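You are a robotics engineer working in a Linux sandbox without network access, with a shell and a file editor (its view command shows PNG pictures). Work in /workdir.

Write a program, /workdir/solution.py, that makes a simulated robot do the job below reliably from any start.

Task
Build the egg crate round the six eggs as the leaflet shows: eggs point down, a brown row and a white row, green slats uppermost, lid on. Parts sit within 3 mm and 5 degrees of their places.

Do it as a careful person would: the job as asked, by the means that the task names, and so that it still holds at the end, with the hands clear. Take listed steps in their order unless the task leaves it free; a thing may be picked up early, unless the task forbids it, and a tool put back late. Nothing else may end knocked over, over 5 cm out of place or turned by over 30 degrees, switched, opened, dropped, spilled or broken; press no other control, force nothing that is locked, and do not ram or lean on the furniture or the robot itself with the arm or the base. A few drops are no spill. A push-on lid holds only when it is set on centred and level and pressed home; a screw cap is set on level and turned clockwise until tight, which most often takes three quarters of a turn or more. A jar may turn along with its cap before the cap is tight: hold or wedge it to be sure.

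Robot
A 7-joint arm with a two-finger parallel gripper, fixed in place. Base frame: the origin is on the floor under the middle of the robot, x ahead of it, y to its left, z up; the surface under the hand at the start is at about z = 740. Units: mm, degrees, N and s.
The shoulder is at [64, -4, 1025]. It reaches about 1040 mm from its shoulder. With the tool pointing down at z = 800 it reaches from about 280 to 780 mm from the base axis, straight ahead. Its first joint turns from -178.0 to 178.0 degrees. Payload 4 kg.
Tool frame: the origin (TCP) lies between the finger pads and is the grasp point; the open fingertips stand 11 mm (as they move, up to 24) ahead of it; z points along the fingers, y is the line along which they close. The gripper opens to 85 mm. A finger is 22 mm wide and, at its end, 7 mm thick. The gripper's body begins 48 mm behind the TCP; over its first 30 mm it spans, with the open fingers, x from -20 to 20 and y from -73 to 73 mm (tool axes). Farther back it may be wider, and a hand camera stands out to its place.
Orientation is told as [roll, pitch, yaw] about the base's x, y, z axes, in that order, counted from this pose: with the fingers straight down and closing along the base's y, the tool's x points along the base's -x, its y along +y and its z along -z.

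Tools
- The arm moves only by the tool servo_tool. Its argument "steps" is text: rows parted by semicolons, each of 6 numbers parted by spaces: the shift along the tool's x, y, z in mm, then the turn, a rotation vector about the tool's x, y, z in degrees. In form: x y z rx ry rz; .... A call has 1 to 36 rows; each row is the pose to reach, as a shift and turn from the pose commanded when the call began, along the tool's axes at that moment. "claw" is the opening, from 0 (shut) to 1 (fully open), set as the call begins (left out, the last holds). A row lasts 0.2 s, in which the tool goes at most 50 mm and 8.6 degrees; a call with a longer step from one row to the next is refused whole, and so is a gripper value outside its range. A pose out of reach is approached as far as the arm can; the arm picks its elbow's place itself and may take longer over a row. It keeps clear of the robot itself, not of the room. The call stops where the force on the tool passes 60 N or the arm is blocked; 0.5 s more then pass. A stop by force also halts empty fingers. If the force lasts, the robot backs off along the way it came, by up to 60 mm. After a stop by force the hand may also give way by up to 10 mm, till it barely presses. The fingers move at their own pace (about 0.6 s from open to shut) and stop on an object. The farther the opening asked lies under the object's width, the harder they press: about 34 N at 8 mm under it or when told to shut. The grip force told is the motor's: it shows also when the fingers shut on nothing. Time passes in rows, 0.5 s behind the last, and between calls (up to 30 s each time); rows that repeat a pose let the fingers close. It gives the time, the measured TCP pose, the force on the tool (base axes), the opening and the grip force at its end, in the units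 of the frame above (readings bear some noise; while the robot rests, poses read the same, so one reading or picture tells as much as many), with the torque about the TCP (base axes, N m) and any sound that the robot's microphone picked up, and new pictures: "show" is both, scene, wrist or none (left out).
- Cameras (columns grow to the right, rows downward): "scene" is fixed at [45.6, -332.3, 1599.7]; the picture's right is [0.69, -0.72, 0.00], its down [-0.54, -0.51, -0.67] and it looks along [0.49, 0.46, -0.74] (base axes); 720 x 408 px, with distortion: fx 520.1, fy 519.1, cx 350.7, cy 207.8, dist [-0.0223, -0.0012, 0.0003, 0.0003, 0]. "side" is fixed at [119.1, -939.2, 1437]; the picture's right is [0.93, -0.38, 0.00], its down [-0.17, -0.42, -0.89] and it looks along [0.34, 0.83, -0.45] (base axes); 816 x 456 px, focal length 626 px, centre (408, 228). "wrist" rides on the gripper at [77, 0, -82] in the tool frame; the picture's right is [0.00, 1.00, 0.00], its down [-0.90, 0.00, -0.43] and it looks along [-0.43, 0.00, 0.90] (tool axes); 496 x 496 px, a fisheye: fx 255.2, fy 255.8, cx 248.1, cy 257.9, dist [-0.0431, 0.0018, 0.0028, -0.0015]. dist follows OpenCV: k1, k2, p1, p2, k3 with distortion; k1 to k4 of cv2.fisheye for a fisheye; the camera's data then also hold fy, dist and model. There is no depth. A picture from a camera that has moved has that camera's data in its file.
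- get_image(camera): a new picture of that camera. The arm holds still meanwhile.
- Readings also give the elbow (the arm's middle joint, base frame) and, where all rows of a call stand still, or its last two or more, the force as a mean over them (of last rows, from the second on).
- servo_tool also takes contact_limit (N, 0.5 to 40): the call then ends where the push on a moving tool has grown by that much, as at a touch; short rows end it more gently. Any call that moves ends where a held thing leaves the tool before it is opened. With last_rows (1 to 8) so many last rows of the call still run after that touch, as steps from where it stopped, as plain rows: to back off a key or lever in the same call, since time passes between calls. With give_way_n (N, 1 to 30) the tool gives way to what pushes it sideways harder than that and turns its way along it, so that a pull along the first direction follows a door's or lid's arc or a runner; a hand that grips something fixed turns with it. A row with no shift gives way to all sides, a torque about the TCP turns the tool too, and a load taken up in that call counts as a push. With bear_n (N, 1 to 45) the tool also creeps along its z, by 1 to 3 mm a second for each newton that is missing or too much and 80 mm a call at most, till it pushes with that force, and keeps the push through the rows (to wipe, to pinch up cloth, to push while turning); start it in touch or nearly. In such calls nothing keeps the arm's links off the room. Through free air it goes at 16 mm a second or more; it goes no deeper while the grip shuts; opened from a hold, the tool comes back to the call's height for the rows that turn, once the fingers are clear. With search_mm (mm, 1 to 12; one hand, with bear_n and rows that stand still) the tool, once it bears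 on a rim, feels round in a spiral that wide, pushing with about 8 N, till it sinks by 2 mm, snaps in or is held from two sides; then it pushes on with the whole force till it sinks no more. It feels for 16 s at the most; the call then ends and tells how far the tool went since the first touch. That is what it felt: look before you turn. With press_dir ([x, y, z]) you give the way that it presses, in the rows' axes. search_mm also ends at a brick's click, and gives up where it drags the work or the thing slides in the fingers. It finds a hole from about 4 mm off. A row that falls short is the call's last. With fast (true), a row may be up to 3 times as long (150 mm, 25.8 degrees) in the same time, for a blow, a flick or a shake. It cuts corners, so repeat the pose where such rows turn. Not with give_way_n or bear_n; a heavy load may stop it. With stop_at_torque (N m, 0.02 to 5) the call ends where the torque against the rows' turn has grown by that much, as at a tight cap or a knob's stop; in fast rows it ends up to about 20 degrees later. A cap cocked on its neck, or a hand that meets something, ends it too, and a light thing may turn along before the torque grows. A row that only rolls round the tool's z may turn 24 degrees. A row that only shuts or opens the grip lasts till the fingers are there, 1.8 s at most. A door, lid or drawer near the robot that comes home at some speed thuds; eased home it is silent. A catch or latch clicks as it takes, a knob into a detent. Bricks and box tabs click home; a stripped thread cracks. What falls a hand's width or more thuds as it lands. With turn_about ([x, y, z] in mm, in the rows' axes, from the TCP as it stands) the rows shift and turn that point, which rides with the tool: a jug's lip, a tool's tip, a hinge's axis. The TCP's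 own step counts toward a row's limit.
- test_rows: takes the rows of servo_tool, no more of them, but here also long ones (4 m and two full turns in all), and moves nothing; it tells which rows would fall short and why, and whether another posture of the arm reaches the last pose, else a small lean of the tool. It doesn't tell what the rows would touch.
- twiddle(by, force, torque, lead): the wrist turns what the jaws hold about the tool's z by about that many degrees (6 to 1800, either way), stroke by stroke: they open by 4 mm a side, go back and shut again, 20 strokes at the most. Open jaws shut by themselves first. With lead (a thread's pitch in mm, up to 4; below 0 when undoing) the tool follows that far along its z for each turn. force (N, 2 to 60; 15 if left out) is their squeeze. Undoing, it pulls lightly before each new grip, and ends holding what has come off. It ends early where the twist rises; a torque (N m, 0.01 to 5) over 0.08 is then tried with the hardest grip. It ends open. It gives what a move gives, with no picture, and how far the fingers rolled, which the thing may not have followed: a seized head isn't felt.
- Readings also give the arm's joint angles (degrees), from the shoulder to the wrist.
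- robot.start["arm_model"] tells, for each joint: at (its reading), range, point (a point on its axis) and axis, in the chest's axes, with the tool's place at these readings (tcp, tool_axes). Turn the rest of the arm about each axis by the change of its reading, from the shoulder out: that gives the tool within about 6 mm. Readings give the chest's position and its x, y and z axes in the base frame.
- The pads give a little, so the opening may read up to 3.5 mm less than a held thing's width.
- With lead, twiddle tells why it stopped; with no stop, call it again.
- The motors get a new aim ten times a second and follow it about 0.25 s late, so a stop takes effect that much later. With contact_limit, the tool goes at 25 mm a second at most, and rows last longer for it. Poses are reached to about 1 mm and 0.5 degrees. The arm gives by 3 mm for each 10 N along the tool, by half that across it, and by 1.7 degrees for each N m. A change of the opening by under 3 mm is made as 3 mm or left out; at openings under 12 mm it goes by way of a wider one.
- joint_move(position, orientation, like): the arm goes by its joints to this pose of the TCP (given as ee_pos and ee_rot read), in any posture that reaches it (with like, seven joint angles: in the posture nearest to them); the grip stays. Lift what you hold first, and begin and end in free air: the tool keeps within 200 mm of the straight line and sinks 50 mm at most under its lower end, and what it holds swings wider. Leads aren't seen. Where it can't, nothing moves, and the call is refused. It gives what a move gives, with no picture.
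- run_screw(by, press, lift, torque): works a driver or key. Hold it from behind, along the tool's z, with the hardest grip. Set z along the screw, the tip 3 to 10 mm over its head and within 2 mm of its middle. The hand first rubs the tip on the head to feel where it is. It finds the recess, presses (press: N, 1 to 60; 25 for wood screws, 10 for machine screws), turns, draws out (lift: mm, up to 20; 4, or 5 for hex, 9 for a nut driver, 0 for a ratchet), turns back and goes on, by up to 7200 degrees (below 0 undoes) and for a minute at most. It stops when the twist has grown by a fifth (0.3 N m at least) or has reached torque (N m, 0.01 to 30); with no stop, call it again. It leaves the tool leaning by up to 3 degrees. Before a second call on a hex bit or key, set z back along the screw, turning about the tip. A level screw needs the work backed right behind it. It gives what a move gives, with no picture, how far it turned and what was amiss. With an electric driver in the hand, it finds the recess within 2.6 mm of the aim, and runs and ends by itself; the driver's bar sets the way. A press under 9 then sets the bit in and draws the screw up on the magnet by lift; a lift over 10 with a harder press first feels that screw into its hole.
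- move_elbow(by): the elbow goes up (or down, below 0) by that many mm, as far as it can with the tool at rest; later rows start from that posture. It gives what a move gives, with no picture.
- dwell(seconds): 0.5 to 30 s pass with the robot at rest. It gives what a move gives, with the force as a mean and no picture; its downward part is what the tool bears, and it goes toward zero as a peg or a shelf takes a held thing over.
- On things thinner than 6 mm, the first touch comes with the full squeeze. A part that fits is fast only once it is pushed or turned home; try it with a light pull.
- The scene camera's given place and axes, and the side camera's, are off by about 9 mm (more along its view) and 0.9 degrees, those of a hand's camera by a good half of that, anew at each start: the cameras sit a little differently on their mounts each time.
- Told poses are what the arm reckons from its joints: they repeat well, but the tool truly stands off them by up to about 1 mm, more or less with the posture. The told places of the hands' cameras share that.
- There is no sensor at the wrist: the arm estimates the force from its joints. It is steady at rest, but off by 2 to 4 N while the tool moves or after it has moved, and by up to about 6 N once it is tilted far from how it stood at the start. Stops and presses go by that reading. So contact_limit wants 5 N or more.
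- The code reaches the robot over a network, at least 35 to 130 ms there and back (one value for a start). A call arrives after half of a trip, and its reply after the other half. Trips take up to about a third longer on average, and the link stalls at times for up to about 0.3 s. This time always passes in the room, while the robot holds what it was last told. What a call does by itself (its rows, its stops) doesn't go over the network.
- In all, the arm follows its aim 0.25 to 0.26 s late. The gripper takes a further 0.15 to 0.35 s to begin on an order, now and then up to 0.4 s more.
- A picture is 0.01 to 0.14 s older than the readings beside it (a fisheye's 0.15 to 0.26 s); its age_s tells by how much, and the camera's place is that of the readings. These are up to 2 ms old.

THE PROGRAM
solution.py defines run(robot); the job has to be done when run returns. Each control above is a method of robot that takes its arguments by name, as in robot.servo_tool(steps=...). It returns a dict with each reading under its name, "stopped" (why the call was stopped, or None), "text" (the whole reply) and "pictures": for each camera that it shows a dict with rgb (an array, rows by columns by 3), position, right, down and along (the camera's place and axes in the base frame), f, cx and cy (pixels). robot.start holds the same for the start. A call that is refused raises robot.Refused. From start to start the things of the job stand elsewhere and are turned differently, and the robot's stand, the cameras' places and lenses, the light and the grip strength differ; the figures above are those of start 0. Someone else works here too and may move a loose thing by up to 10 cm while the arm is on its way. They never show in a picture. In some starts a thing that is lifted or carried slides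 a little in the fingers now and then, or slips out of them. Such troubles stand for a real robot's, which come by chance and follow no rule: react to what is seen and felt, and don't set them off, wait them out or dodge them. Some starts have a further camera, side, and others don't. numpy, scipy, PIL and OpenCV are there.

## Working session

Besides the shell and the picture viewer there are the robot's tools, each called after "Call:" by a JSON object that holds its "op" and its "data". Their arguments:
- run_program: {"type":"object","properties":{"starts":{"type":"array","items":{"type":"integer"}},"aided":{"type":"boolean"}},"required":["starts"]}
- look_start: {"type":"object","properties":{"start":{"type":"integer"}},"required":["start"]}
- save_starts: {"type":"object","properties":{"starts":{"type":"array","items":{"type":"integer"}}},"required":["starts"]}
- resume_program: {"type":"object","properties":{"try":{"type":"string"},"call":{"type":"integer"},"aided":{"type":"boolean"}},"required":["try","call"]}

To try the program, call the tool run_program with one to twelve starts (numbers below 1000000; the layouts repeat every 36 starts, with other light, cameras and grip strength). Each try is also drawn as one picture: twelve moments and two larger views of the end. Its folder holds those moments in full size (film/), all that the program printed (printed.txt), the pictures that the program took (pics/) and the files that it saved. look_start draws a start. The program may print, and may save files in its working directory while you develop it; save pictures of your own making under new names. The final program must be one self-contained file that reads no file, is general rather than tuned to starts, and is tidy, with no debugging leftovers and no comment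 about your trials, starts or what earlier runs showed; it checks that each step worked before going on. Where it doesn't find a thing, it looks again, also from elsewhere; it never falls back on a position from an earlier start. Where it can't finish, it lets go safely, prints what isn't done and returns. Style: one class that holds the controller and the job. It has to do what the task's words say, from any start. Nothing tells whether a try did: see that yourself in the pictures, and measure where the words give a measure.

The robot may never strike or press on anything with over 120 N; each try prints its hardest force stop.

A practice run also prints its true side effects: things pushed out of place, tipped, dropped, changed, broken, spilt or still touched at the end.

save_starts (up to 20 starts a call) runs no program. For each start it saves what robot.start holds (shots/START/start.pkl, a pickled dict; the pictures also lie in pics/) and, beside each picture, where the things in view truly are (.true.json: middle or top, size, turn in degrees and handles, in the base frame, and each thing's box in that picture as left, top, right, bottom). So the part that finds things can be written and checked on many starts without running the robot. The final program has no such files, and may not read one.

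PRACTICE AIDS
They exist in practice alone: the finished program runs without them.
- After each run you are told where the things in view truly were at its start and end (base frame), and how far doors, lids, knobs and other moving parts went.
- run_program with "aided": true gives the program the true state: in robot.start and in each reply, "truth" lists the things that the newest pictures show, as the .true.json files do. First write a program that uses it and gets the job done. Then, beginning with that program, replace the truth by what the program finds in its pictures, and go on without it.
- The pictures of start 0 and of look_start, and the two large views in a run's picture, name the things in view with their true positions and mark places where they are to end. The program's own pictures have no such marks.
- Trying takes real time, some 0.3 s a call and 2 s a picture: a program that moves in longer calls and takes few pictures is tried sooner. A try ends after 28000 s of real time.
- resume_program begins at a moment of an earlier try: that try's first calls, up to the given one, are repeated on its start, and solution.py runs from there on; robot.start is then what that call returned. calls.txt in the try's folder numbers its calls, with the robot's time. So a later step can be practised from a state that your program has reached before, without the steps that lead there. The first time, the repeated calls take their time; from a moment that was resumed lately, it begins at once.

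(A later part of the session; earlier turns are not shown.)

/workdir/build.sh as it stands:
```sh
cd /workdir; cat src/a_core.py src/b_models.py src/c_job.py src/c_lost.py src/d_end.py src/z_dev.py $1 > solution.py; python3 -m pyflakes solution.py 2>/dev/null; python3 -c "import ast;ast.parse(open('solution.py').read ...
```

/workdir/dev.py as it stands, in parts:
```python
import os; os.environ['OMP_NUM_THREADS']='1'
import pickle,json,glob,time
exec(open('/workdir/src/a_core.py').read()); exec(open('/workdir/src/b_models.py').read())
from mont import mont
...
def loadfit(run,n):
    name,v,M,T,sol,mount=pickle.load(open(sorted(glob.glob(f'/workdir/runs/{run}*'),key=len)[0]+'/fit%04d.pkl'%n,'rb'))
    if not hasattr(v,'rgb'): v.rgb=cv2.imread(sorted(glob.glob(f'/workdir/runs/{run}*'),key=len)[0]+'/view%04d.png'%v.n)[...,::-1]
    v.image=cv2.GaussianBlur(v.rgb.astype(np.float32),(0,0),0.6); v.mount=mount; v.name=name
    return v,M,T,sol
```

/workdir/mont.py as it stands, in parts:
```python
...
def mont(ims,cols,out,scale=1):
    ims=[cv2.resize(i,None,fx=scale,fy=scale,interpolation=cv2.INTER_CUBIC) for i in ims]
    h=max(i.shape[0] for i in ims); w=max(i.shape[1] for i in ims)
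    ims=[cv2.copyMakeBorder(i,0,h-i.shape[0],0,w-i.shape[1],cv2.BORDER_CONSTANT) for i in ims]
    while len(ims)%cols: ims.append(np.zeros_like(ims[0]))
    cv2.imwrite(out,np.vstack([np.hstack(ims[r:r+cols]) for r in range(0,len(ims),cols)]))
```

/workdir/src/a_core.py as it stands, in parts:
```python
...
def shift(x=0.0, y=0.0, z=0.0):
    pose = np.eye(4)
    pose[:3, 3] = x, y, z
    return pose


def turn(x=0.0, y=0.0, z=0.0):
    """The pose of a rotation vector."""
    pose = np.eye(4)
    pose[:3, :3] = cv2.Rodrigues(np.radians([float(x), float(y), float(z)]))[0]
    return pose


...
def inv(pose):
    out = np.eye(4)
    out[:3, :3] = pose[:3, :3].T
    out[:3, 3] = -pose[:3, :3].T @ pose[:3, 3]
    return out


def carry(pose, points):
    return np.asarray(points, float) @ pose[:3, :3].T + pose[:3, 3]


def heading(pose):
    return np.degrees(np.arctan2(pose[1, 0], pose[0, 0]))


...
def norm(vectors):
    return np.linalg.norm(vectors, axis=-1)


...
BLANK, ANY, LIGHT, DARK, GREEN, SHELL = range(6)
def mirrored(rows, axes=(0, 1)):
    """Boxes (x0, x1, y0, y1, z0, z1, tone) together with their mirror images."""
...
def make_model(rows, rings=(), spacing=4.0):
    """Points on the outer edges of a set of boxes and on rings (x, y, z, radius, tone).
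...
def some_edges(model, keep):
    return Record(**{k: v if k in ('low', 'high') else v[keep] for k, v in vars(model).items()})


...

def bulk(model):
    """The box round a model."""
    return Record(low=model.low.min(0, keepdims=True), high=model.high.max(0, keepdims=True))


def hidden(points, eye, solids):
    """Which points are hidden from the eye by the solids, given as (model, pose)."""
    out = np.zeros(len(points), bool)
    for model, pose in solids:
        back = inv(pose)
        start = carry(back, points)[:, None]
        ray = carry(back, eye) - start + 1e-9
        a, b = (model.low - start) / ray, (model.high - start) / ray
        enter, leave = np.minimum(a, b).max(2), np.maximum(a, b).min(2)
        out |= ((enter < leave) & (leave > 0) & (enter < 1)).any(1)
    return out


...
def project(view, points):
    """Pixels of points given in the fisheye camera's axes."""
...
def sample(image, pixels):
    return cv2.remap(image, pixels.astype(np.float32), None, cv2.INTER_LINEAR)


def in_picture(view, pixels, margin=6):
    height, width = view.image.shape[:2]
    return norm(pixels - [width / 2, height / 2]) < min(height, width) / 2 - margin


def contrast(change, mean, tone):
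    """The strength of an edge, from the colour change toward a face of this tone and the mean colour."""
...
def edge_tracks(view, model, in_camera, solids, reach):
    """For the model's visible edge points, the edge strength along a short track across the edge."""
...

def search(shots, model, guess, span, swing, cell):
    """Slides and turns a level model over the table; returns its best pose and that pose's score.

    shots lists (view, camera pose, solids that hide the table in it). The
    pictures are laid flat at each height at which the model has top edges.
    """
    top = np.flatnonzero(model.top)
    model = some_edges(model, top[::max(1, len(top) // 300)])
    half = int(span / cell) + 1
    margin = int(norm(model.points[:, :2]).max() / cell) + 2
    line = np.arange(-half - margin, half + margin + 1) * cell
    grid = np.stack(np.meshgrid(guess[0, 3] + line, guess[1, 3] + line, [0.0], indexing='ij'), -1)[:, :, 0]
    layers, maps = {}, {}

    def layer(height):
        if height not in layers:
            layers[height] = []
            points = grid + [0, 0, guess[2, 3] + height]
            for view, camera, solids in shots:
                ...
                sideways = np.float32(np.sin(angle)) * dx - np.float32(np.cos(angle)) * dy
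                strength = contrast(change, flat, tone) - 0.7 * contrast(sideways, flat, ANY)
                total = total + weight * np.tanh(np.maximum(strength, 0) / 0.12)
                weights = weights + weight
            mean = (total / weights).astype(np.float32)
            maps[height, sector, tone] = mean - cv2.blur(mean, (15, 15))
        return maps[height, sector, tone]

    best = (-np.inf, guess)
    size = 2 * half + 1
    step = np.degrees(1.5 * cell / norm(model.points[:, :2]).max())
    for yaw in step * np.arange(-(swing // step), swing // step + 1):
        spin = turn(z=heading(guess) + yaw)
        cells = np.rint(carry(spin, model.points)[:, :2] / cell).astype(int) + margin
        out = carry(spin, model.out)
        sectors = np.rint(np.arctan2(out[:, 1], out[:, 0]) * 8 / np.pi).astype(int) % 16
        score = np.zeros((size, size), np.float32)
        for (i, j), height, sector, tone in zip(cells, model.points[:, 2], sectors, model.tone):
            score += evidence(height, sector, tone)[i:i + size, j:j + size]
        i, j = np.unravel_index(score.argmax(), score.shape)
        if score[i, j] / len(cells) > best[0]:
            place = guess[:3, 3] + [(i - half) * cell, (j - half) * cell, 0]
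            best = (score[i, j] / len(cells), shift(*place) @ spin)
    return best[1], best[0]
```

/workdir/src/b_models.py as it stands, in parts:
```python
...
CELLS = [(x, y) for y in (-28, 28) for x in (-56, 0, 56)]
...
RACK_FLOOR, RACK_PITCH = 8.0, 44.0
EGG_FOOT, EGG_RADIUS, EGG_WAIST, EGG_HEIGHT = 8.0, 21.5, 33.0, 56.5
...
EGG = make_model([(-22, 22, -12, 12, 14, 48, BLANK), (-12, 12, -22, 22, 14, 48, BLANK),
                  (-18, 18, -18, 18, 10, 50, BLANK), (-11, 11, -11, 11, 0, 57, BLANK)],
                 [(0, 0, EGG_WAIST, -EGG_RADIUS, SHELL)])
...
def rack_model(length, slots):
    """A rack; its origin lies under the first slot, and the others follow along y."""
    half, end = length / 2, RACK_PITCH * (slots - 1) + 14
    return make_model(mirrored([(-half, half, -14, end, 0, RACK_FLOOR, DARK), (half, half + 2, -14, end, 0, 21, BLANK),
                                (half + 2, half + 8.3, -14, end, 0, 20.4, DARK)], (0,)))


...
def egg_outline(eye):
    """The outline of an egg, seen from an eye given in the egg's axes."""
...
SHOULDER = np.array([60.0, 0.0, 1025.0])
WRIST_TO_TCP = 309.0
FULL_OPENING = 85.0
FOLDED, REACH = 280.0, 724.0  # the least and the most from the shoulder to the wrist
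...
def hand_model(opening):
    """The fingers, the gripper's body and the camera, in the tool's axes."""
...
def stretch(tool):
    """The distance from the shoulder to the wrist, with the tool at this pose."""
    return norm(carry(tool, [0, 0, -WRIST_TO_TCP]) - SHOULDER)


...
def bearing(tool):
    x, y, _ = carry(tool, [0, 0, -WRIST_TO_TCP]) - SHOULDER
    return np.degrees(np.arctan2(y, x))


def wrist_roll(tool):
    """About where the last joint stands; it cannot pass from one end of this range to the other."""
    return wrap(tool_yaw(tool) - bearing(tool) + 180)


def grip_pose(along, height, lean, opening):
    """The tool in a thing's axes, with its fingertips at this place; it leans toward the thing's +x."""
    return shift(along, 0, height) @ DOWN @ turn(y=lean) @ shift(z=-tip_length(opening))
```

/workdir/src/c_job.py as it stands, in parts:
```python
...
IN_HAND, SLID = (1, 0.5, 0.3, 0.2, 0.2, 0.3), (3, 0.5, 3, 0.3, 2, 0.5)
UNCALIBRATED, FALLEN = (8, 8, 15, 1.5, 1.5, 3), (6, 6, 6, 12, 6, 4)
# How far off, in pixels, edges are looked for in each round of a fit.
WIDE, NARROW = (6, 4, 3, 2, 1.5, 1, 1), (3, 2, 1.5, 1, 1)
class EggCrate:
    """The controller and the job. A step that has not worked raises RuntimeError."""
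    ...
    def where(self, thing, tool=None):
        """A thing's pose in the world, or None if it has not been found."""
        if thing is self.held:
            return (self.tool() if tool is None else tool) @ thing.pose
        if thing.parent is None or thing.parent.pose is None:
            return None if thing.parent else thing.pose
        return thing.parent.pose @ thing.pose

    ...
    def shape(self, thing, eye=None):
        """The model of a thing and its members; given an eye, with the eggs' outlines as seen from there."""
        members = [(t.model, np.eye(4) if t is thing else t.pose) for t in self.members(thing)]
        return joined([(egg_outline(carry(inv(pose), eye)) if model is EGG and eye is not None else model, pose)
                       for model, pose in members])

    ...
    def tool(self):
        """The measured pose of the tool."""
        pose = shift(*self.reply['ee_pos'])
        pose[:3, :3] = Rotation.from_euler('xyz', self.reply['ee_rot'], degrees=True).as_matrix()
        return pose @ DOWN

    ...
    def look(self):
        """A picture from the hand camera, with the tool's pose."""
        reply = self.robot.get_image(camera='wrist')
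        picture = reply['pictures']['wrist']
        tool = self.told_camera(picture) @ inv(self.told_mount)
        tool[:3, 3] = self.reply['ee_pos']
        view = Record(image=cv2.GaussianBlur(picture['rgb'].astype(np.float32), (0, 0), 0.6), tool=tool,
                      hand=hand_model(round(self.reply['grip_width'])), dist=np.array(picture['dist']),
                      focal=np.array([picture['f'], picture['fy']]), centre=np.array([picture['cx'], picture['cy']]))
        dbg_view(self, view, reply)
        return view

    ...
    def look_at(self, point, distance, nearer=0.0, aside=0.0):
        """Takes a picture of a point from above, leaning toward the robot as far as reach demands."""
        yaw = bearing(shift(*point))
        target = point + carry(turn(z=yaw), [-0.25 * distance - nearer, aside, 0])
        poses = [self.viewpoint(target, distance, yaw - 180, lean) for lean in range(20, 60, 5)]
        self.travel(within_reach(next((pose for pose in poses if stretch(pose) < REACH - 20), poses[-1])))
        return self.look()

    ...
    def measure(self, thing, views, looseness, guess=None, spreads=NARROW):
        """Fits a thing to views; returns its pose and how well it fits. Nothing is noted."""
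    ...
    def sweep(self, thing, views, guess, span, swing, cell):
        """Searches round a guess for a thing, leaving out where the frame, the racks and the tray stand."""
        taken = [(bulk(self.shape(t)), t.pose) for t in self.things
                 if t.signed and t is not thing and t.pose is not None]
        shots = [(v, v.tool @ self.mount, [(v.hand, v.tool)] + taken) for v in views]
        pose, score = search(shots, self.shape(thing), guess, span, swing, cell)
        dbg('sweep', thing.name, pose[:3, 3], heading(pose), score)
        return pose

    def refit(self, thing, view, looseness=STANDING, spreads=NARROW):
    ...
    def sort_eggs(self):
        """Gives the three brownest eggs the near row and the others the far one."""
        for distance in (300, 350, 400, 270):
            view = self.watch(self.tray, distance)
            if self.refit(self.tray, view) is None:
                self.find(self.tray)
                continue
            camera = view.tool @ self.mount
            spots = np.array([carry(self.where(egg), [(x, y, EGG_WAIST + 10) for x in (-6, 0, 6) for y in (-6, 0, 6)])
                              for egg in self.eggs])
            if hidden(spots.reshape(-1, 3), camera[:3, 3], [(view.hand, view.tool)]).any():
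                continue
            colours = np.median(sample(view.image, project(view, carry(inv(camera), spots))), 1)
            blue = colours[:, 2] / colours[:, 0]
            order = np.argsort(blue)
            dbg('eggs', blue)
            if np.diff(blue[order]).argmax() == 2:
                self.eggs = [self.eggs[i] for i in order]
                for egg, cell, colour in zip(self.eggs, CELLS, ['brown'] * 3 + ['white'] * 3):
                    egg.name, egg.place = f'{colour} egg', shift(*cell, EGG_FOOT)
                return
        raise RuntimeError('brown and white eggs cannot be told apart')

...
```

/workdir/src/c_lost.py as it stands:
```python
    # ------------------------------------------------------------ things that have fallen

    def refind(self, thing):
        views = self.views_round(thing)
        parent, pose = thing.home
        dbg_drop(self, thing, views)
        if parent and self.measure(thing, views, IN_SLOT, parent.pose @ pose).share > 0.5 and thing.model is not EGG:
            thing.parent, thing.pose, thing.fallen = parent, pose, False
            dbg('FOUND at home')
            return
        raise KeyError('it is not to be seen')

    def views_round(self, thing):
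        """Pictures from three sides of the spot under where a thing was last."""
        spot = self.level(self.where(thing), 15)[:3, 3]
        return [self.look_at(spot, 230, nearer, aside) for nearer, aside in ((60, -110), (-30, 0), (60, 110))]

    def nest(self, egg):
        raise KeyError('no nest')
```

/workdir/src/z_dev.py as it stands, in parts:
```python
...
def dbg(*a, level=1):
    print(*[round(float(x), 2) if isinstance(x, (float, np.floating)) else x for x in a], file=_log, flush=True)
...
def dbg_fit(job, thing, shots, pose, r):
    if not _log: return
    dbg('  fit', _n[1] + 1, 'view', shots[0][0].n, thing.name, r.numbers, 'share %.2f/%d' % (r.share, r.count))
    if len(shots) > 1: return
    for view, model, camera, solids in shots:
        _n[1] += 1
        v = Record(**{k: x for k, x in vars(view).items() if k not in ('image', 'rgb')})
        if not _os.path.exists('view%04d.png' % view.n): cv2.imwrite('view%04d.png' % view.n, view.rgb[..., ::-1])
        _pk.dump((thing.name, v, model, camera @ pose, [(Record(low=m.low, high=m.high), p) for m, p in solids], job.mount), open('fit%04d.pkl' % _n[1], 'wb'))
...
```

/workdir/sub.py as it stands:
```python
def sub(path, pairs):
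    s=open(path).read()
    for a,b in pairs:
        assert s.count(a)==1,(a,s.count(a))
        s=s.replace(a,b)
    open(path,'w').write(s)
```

```bash
cd /workdir && tail -9 runs/019_start59/dbg.txt | cut -c1-220
```

```text
  fit 181 view 96 frame [ 0.4   0.38 -0.14  0.   -0.05  0.05] share 0.81/482
  fit 182 view 96 white egg [ 0.    0.   -0.03 -0.35 -0.07  0.  ] share 0.74/60
TRIAL [-56.  28.] 5 h -2 n 0 miss [-0.25 -0.1  -0.2 ] Fz 4.3 meas [-0.03 -0.35 -0.07] |0.4| 0.74/60 true 1 775.0
move [644.93 280.63 840.69] -142 err [ 0.26 -0.52  0.59 -0.17  0.    0.11] st 662 t 857.9
move [644.84 280.65 815.7 ] -142 err [ 0.11  0.28  0.8  -0.14  0.    0.09] st 658 t 859.0
gripped white egg 42.9 10.7 [ 0.25  0.35 -0.54  0.22  0.36  0.08]
move [644.91 280.6  815.68] -142 err [-0.43  0.05  0.28  0.18  0.3   0.08] st 658 t 864.1
STOPPED stopped in row 2: the held thing left the tool; the commanded pose is now the measured one [644.8, 280.5, 832.0] [2.1, -1.2, 0.2] 37.2 t 865.2
TROUBLE it has slipped out of the fingers
```

```bash
cd /workdir && grep -E "fit.*long rack" runs/017_start54/dbg.txt | tail -3; python3 - <<'E'
from dev import *
import re
L=[l for l in open('runs/017_start54/dbg.txt') if 'fit' in l and 'long rack' in l]
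n=int(L[-1].split()[1])
v,M,T,sol=loadfit('017_start54',n)
ims=[]
for z in (21,):
    xs=np.arange(-100,100,0.2); ys=np.arange(-25,200,0.2)
    g=np.stack(np.meshgrid(xs,ys,[z],indexing='xy'),-1)[:,:,0]
    im=sample(v.rgb[...,::-1].copy(),project(v,carry(T,g)))
    for x in range(-90,91,10): cv2.line(im,(int((x+100)*5),0),(int((x+100)*5),12),(255,255,255)); cv2.putText(im,str(x),(int((x+100)*5)-10,25),0,.4,(255,255,255))
    for y in range(-20,200,10): cv2.line(im,(0,int((y+25)*5)),(12,int((y+25)*5)),(255,255,255)); cv2.putText(im,str(y),(14,int((y+25)*5)+4),0,.4,(255,255,255))
    ims.append(np.clip(im*1.6,0,255).astype(np.uint8))
cv2.imwrite('v/m.png',ims[0]); print(inv(T)[:3,3])
E
```

```text
  fit 119 view 66 long rack [-0.39  0.19 -0.18  0.02 -0.   -0.12] share 0.76/618
  fit 146 view 81 long rack [-0.61  0.26 -0.17 -0.01  0.01  0.03] share 0.70/412
  fit 155 view 86 long rack [-0.07 -0.36 -0.51 -0.02 -0.    0.02] share 0.74/247
[-42.84 134.08 178.4 ]
```

View /workdir/v/m.png

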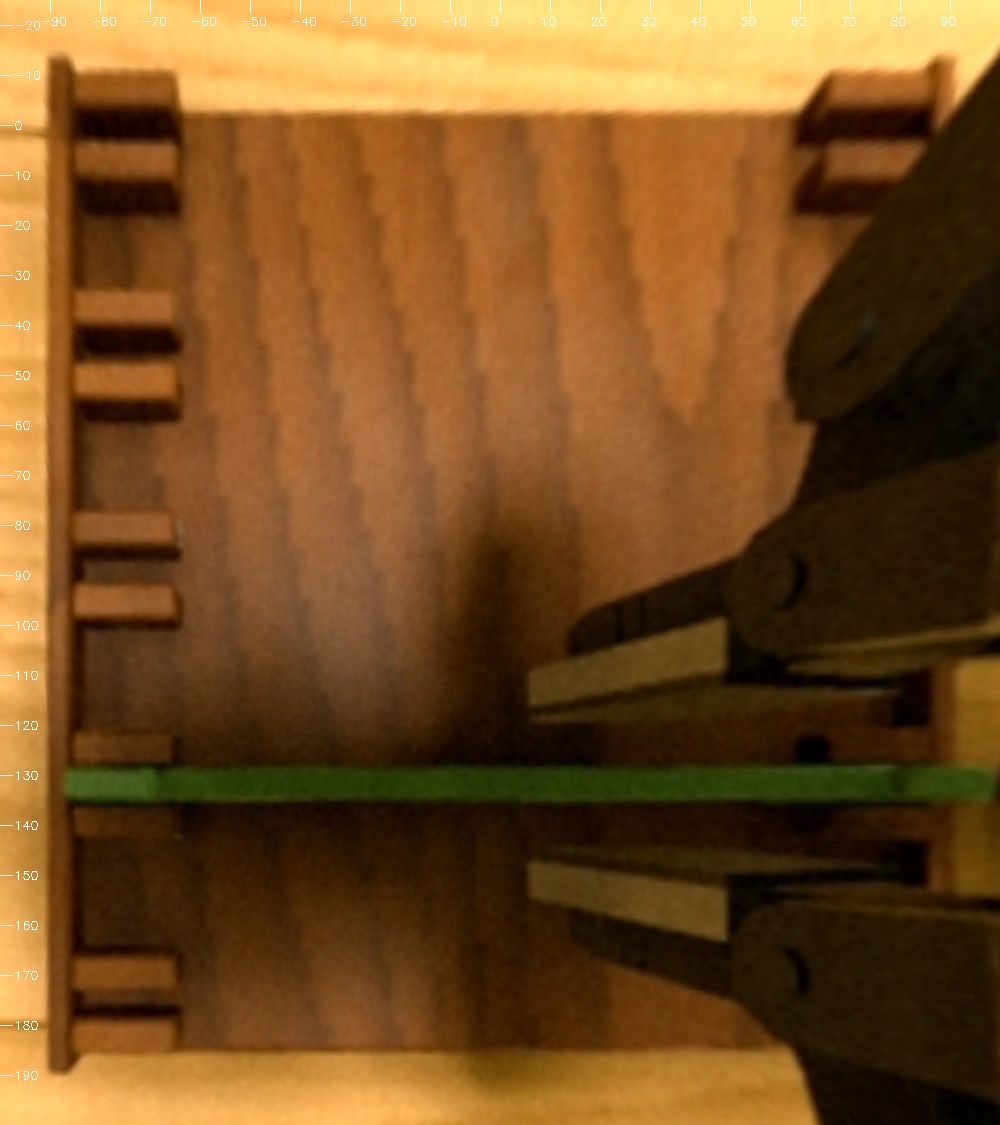

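```bash
cd /workdir && python3 - <<'E'
from sub import sub
sub('src/a_core.py',[
('''def bulk(model):''','''def tipped(model, pose):
    """The edges of a model at this pose that bound it as seen from above, all with the tone of its top."""
    out, up = model.out @ pose[:3, :3].T, model.up @ pose[:3, :3].T
    out, up = (np.where(out[:, 2:] > up[:, 2:], a, b) for a, b in ((up, out), (out, up)))
    points = carry(pose, model.points)
    points[:, 2] = 3 * np.round(points[:, 2] / 3)
    return Record(points=points, out=out, top=(up[:, 2] > 0.3) & (out[:, 2] < 0.3),
                  tone=np.full(len(out), model.tone.max()))


def bulk(model):'''),
('''def hidden(points, eye, solids):''','''def inside(points, model):
    return ((points[:, None] > model.low) & (points[:, None] < model.high)).all(2).any(1)


def hidden(points, eye, solids):'''),
('''def in_picture(view, pixels, margin=6):
    height, width = view.image.shape[:2]
    return norm(pixels - [width / 2, height / 2]) < min(height, width) / 2 - margin
''','''def in_picture(view, pixels, margin=6):
    """Which pixels lie in the lens's circle and are not masked."""
    height, width = view.mask.shape
    column, row = (np.clip(pixels[..., i] + 0.5, 0, n - 1).astype(int) for i, n in enumerate((width, height)))
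    return (norm(pixels - [width / 2, height / 2]) < min(height, width) / 2 - margin) & (view.mask[row, column] > 0)
'''),
('''def search(shots, model, guess, span, swing, cell):
    """Slides and turns a level model over the table; returns its best pose and that pose's score.

    shots lists (view, camera pose, solids that hide the table in it). The
    pictures are laid flat at each height at which the model has top edges.
    """
    top = np.flatnonzero(model.top)
    model = some_edges(model, top[::max(1, len(top) // 300)])
    half = int(span / cell) + 1
    margin = int(norm(model.points[:, :2]).max() / cell) + 2
''','''def search(shots, models, guess, span, swing, cell):
    """Slides and turns models over the table; returns the best score and pose of each.

    shots lists (view, camera pose, solids that hide the table in it). The
    pictures are laid flat at each height at which a model has top edges.
    """
    half = int(span / cell) + 1
    radius = max(norm(model.points[:, :2]).max() for model in models)
    margin = int(radius / cell) + 2
'''),
('''    best = (-np.inf, guess)
    size = 2 * half + 1
    step = np.degrees(1.5 * cell / norm(model.points[:, :2]).max())
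    for yaw in step * np.arange(-(swing // step), swing // step + 1):
        spin = turn(z=heading(guess) + yaw)
''','''    def best_shift(model, yaw):
        spin = turn(z=heading(guess) + yaw)
'''),
('''        if score[i, j] / len(cells) > best[0]:
            place = guess[:3, 3] + [(i - half) * cell, (j - half) * cell, 0]
            best = (score[i, j] / len(cells), shift(*place) @ spin)
    return best[1], best[0]
''','''        place = guess[:3, 3] + [(i - half) * cell, (j - half) * cell, 0]
        return Record(score=score[i, j] / len(cells), pose=shift(*place) @ spin)

    size = 2 * half + 1
    step = np.degrees(1.5 * cell / radius)
    yaws = step * np.arange(-(swing // step), swing // step + 1)
    most = 300 if len(models) == 1 else 60
    models = [some_edges(model, np.flatnonzero(model.top)[::max(1, model.top.sum() // most)]) for model in models]
    return [max((best_shift(model, yaw) for yaw in yaws), key=lambda found: found.score) for model in models]


def tint(colours):
    logs = np.log(colours + 10)
    return logs - logs.mean(-1, keepdims=True)


def egg_likeness(shots, points, colour):
    """For points in space, how much the pictures show a blob of an egg's size and this colour there."""
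    around = np.radians(np.arange(0, 360, 20))
    ring = np.stack([np.cos(around), np.sin(around)], -1)
    total, weights = 0, 1e-6
    for view, camera, solids in shots:
        local = carry(inv(camera), points)
        pixels, scale = project(view, local), view.focal[0] / norm(local)
        image = cv2.GaussianBlur(view.image, (0, 0), 1)
        inner, outer = (sample(image, pixels[:, None] + r * scale[:, None, None] * ring) for r in (15, 31))
        alike = np.exp(-(norm(tint(inner) - tint(colour)) / 0.2) ** 2)
        apart = np.tanh(contrast(inner - outer, (inner + outer) / 2, SHELL) / 0.25)
        weight = in_picture(view, pixels, 20) * ~hidden(points, camera[:3, 3], solids) * scale ** 2
        total, weights = total + weight * ((alike * apart).mean(1) - (alike * apart).std(1) / 2), weights + weight
    return total / (weights + 0.1)
'''),
])
sub('src/b_models.py',[
('''    return make_model(mirrored([(-half, half, -14, end, 0, RACK_FLOOR, DARK), (half, half + 2, -14, end, 0, 21, BLANK),
                                (half + 2, half + 8.3, -14, end, 0, 20.4, DARK)], (0,)))
''','''    pegs = [(half - 18, half, y - 9.5, y + 9.5, RACK_FLOOR, 20, BLANK) for y in RACK_PITCH * np.arange(slots)]
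    return make_model(mirrored([(-half, half, -14, end, 0, RACK_FLOOR, DARK), (half, half + 2, -14, end, 0, 21, BLANK),
                                (half + 2, half + 8.3, -14, end, 0, 20.4, DARK)] + pegs, (0,)))
'''),
("WRIST_TO_TCP = 309.0","UPPER_ARM, FOREARM, WRIST_TO_TCP = 420.8, 314.3, 309.0"),
('''def grip_pose(''','''def comfortable(tool):
    """Whether the arm takes this pose with its elbow up and its wrist joints well inside their ranges."""
    length = stretch(tool)
    if not FOLDED + 20 < length < REACH or abs(wrist_roll(tool)) > 140:
        return False
    slope = np.arccos((carry(tool, [0, 0, -WRIST_TO_TCP]) - SHOULDER)[2] / length)
    slope += np.arccos((length ** 2 + FOREARM ** 2 - UPPER_ARM ** 2) / (2 * length * FOREARM))
    wrist = inv(turn(z=bearing(tool)) @ turn(y=np.degrees(slope))) @ tool @ turn(z=180)
    twist, bend, roll = Rotation.from_matrix(wrist[:3, :3]).as_euler('ZYZ', degrees=True)
    return abs(twist) < 100 and 10 < bend < 108 and abs(roll) < 160 and abs(roll - wrist_roll(tool)) < 120


def grip_pose('''),
])
sub('src/c_job.py',[
('''        pose, score = search(shots, self.shape(thing), guess, span, swing, cell)
        dbg('sweep', thing.name, pose[:3, 3], heading(pose), score)
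        return pose
''','''        return search(shots, [self.shape(thing)], guess, span, swing, cell)[0].pose
'''),
('''                      hand=hand_model(round(self.reply['grip_width'])), dist=np.array(picture['dist']),
''','''                      mask=np.ones(picture['rgb'].shape[:2], np.uint8),
                      hand=hand_model(round(self.reply['grip_width'])), dist=np.array(picture['dist']),
'''),
('''                self.eggs = [self.eggs[i] for i in order]
                for egg, cell, colour in zip(self.eggs, CELLS, ['brown'] * 3 + ['white'] * 3):
                    egg.name, egg.place = f'{colour} egg', shift(*cell, EGG_FOOT)
''','''                self.eggs = [self.eggs[i] for i in order]
                for egg, cell, colour, name in zip(self.eggs, CELLS, colours[order], ['brown'] * 3 + ['white'] * 3):
                    egg.name, egg.colour, egg.place = f'{name} egg', colour, shift(*cell, EGG_FOOT)
'''),
])
sub('src/z_dev.py',[("if k not in ('image', 'rgb')})","if k not in ('image', 'rgb', 'mask')})")])
sub('dev.py',[("v.mount=mount;","v.mount=mount; v.mask=np.ones((496,496),np.uint8);")])
open('src/c_lost.py','w').write('''    # ------------------------------------------------------------ finding what has fallen

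    def views_round(self, spot):
        return [self.look_at(spot, 230, nearer, aside) for nearer, aside in ((60, -110), (-30, 0), (60, 110))]

    def mask_known(self, thing, views):
        """Masks in the views all edges that belong to other things. Returns shots for a search."""
        others = self.others(thing)
        for view in views:
            camera = inv(view.tool @ self.mount)
            solids = [(model, camera @ pose) for model, pose in others]
            tracks = [edge_tracks(view, egg_outline(inv(pose)[:3, 3]) if model is EGG else model, pose,
                                  [solid for solid in solids if solid[1] is not pose], 1) for model, pose in solids]
            for pixel in np.concatenate([track.pixels for track in tracks]):
                cv2.circle(view.mask, np.rint(pixel).astype(int).tolist(), 2, 0, -1)
        return [(view, view.tool @ self.mount, [(view.hand, view.tool)]) for view in views]

    def egg_guesses(self, egg, shots, spot, span):
        """Poses, likeliest first, of an egg lying where the pictures show one that is not accounted for."""
        line = np.arange(-span, span + 1, span / 50)
        points = np.array([(spot[0] + x, spot[1] + y, self.table + z) for x in line for y in line for z in (22, 36, 52)])
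        likeness = egg_likeness(shots, points, egg.colour)
        for other in self.eggs:
            likeness[(other is not egg) & (norm(points - carry(self.where(other), [0, 0, EGG_WAIST])) < 36)] = 0
        guesses = []
        for _ in range(4):
            best = points[likeness.argmax()]
            dbg('  blob', best, likeness.max())
            likeness[norm(points - best) < 45] = 0
            guesses.append(shift(*best) @ shift(z=-28))
        return guesses

    def part_guesses(self, part, shots, spot, span):
        """Poses, likeliest first, at which the part's outline matches edges that are not accounted for."""
        rolls = (0, 8, -8) if part is self.lid else (0, 50, -50, 90)
        attitudes = [shift(z=z) @ turn(y=pitch) @ turn(x=roll) @ shift(z=-part.pivot)
                     for z, pitch, roll in product(range(0, 90, 6), (0, 7, -7, 15, -15, 23, -23), rolls)
                     if span < 200 or (pitch == 0 and roll in (0, 90) and z < 25)]
        attitudes = [pose for pose in attitudes if carry(pose, part.model.points)[:, 2].min() > -4]
        found = search(shots, [tipped(part.model, pose) for pose in attitudes], shift(*spot[:2], self.table), span, 90, 3)
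        order = np.argsort([-f.score for f in found])
        dbg('  sweep', [round(float(found[i].score), 2) for i in order[:20:3]])
        return [found[i].pose @ attitudes[i] for i in order]

    def fit_fallen(self, thing, views, guesses):
        """The best fit, free in all directions, from these guesses, each also turned over."""
        def fitted(pose, spreads=WIDE):
            return self.measure(thing, views, FALLEN_EGG if thing.model is EGG else FALLEN, pose, spreads)

        def best(fits, count):
            return sorted(fits, key=lambda found: -found.share * min(found.count, 100))[:count]

        if thing.model is EGG:
            middle = shift(z=28)
            turns = [turn(z=yaw) @ turn(y=tilt) for tilt in (45, 100) for yaw in range(0, 360, 60)] + [turn(), turn(y=180)]
        else:
            middle = shift(z=thing.pivot)
            turns = [turn(x=roll) for roll in ((0,) if thing is self.lid else (0, 25, -25, 180))]
        fits = best([fitted(guess) for guess in guesses], 2)
        fits = best([fitted(found.pose @ middle @ t @ inv(middle)) for found in fits for t in turns], 4)
        fits = best([fitted(found.pose, NARROW) for found in fits], 2)
        return best([fitted(found.pose, NARROW) for found in fits], 1)[0]

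    def refind(self, thing):
        raise KeyError('it is not to be seen')

    def nest(self, egg):
        raise KeyError('no nest')

''')
sub('src/c_job.py',[("UNCALIBRATED, FALLEN = (8, 8, 15, 1.5, 1.5, 3), (6, 6, 6, 12, 6, 4)","UNCALIBRATED, FALLEN, FALLEN_EGG = (8, 8, 15, 1.5, 1.5, 3), (6, 6, 6, 12, 6, 4), (6, 6, 6, 20, 20, 0.01)")])
E
sh build.sh; cat > off.py <<'E'
import os; os.environ['OMP_NUM_THREADS']='1'
import sys,pickle,glob,time,types
from mont import mont
S=types.ModuleType('S'); src=''.join(open('/workdir/src/'+f).read() for f in ('a_core.py','b_models.py','c_job.py','c_lost.py','d_end.py'))
S.dbg=lambda *a,**k: VERB and print(*a); VERB=False
for n in 'dbg_fit dbg_view dbg_call dbg_truth dbg_drop'.split(): setattr(S,n,lambda *a,**k:None)
exec(src,S.__dict__); globals().update({k:v for k,v in vars(S).items() if not k.startswith('__')})
np.set_printoptions(suppress=True,linewidth=170,precision=1)
def load(path):
    st,m=pickle.load(open(path,'rb'))
    j=EggCrate.__new__(EggCrate); vars(j).update(st); j.reply=None
    for t in j.things:
        if 'egg' in t.name and 'tray' not in t.name: t.model=EGG
        if 'rack' in t.name: t.model=rack_model(165,5) if 'long' in t.name else rack_model(109,6)
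    for v in m['views']: v.image=cv2.GaussianBlur(v.rgb.astype(np.float32),(0,0),0.6); v.mask=np.ones((496,496),np.uint8)
    return j,j.things[m['index']],m['views'],m['truth']
def draw(j,th,v,pose,size=130,scale=2):
    im=cv2.resize(np.ascontiguousarray(v.rgb[...,::-1]),None,fx=scale,fy=scale,interpolation=cv2.INTER_CUBIC)
    T=inv(v.tool@j.mount)@pose
    m=egg_outline(inv(T)[:3,3]) if th.model is EGG else th.model
    v2=Record(**{**vars(v),'mask':np.ones((496,496),np.uint8)})
    t=edge_tracks(v2,m,T,[],1)
    for p in t.pixels[::2]: cv2.circle(im,tuple(np.rint(((p+0.5)*scale-0.5)*16).astype(int).tolist()),16,(255,60,0),-1,cv2.LINE_AA,4)
    c=project(v,carry(T,[0,0,15]))*scale
    return cv2.getRectSubPix(im,(2*size*scale,2*size*scale),(float(c[0]),float(c[1])))
E
cat > e2.py <<'E'
from off import *
from multiprocessing import Pool
def job(path):
    j,th,views,tr=load(path); t0=time.time()
    spot=j.where(th)[:3,3]
    shots=j.mask_known(th,views); t1=time.time()
    g=j.egg_guesses(th,shots,spot,130)[:1] if th.model is EGG else j.part_guesses(th,shots,spot,110)[:12]; t2=time.time()
    f=j.fit_fallen(th,views,g); t3=time.time()
    c=carry(f.pose,[0,0,28.2 if th.model is EGG else th.pivot])
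    key=th.name.split()[-1]
    t=min([t for t in tr if key in t['name'] and 'frame' not in t['name']] or [dict(centre=[0,0,0],tilt=0,yaw=0)],key=lambda t:norm(c-t['centre']))
    print(path[5:],th.name,'share %.2f/%d'%(f.share,f.count),c,'tilt %.0f'%np.degrees(np.arccos(f.pose[2,2])),'pitch %.0f'%np.degrees(np.arcsin(f.pose[2,0])),'| err',c-t['centre'],'tilt',t['tilt'],'time %.0f %.0f %.0f'%(t1-t0,t2-t1,t3-t2),flush=True)
    return draw(j,th,views[1],f.pose,100,1 if len(sys.argv)>0 else 2)
if __name__=='__main__':
    P=sorted(sum([glob.glob('runs/'+a) for a in sys.argv[1:]],[]))
    with Pool(2) as p: ims=p.map(job,P,1)
    mont(ims,8,'v/m.png')
E
ls runs/015*/drop* runs/017*/drop*; python3 - <<'E'
import pickle,glob
for p in glob.glob('/workdir/runs/01[57]*/drop*.pkl'):
    st,m=pickle.load(open(p,'rb'))
    import numpy as np
    for e in st['eggs']:
        e.colour=np.array([225,145,75.]) if 'brown' in e.name else np.array([245,240,215.])
    pickle.dump((st,m),open(p,'wb'))
E
timeout 560 python3 e2.py '015*/drop*' '017_start52/drop*' '017_start47/drop*'
```

```text
runs/015_start11/drop0.pkl
runs/015_start11/drop1.pkl
runs/015_start11/drop2.pkl
runs/015_start11/drop3.pkl
runs/015_start11/drop4.pkl
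runs/015_start11/drop5.pkl
runs/015_start15/drop0.pkl
runs/015_start15/drop1.pkl
runs/015_start15/drop2.pkl
runs/015_start15/drop3.pkl
runs/015_start9/drop0.pkl
runs/015_start9/drop1.pkl
runs/015_start9/drop2.pkl
runs/015_start9/drop3.pkl
runs/017_start47/drop1.pkl
runs/017_start52/drop1.pkl
runs/017_start55/drop1.pkl
015_start11/drop1.pkl cross divider share 0.92/450 [740.6  44.6 755.8] tilt 64 pitch 0 | err [ 0.6 -0.4 -0.2] tilt 61 time 0 9 3
015_start11/drop2.pkl white egg share 0.93/138 [ 541.4 -169.1  776.5] tilt 16 pitch 15 | err [68.4 27.9  0.5] tilt 0 time 0 1 1
015_start11/drop0.pkl long plain slat share 0.64/812 [550.3 493.  758.7] tilt 88 pitch 6 | err [1.3 0.  0.7] tilt 94 time 0 12 5
015_start11/drop3.pkl short plain slat share 0.82/630 [569.   53.1 762.8] tilt 106 pitch 1 | err [ 1.  -0.9 -0.2] tilt 90 time 0 8 4
015_start11/drop4.pkl long green slat share 0.84/796 [700.5 472.3 758.4] tilt 118 pitch -0 | err [0.5 0.3 0.4] tilt 122 time 0 12 5
015_start11/drop5.pkl long divider share 0.76/901 [700.7 471.2 762. ] tilt 118 pitch -0 | err [ 1.7  0.2 -1. ] tilt 122 time 0 12 6
015_start15/drop0.pkl long plain slat share 0.71/809 [485.4 467.4 755.1] tilt 5 pitch -0 | err [-0.6 -0.6  0.1] tilt 0 time 0 12 5
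015_start15/drop2.pkl white egg share 0.90/118 [ 799.7 -144.9  777.2] tilt 22 pitch -20 | err [ 18.7 -73.9   1.2] tilt 0 time 0 1 1
015_start15/drop1.pkl cross divider share 0.74/504 [743.6  61.1 773.6] tilt 3 pitch 2 | err [ 0.6  0.1 -0.4] tilt 0 time 0 9 5
015_start15/drop3.pkl short plain slat share 0.72/622 [499.6  44.9 742.9] tilt 93 pitch 0 | err [ 1.6 -0.1 -0.1] tilt 90 time 0 8 5
015_start9/drop0.pkl long plain slat share 0.72/560 [541.6 511.8 769.4] tilt 158 pitch 4 | err [-0.4 -0.2  0.4] tilt 23 time 0 12 4
015_start9/drop2.pkl brown egg share 0.28/89 [540.6  32.4 760.3] tilt 91 pitch -81 | err [-100.4  105.4  -14.7] tilt 8 time 0 1 1
015_start9/drop1.pkl cross divider share 0.75/558 [706.8  54.1 771.1] tilt 7 pitch 7 | err [-0.2 -0.9  2.1] tilt 7 time 0 9 4
015_start9/drop3.pkl short plain slat share 0.79/652 [566.2  52.3 762.3] tilt 81 pitch -0 | err [ 1.2  0.3 -0.7] tilt 90 time 0 8 5
017_start47/drop1.pkl lid share 0.74/777 [493.6 730.  738.9] tilt 1 pitch 1 | err [493.6 730.  738.9] tilt 0 time 0 15 4
017_start52/drop1.pkl long divider share 0.32/563 [254.7 224.5 799.9] tilt 113 pitch 1 | err [-118.3  -76.5   57.9] tilt 90 time 0 12 6
```

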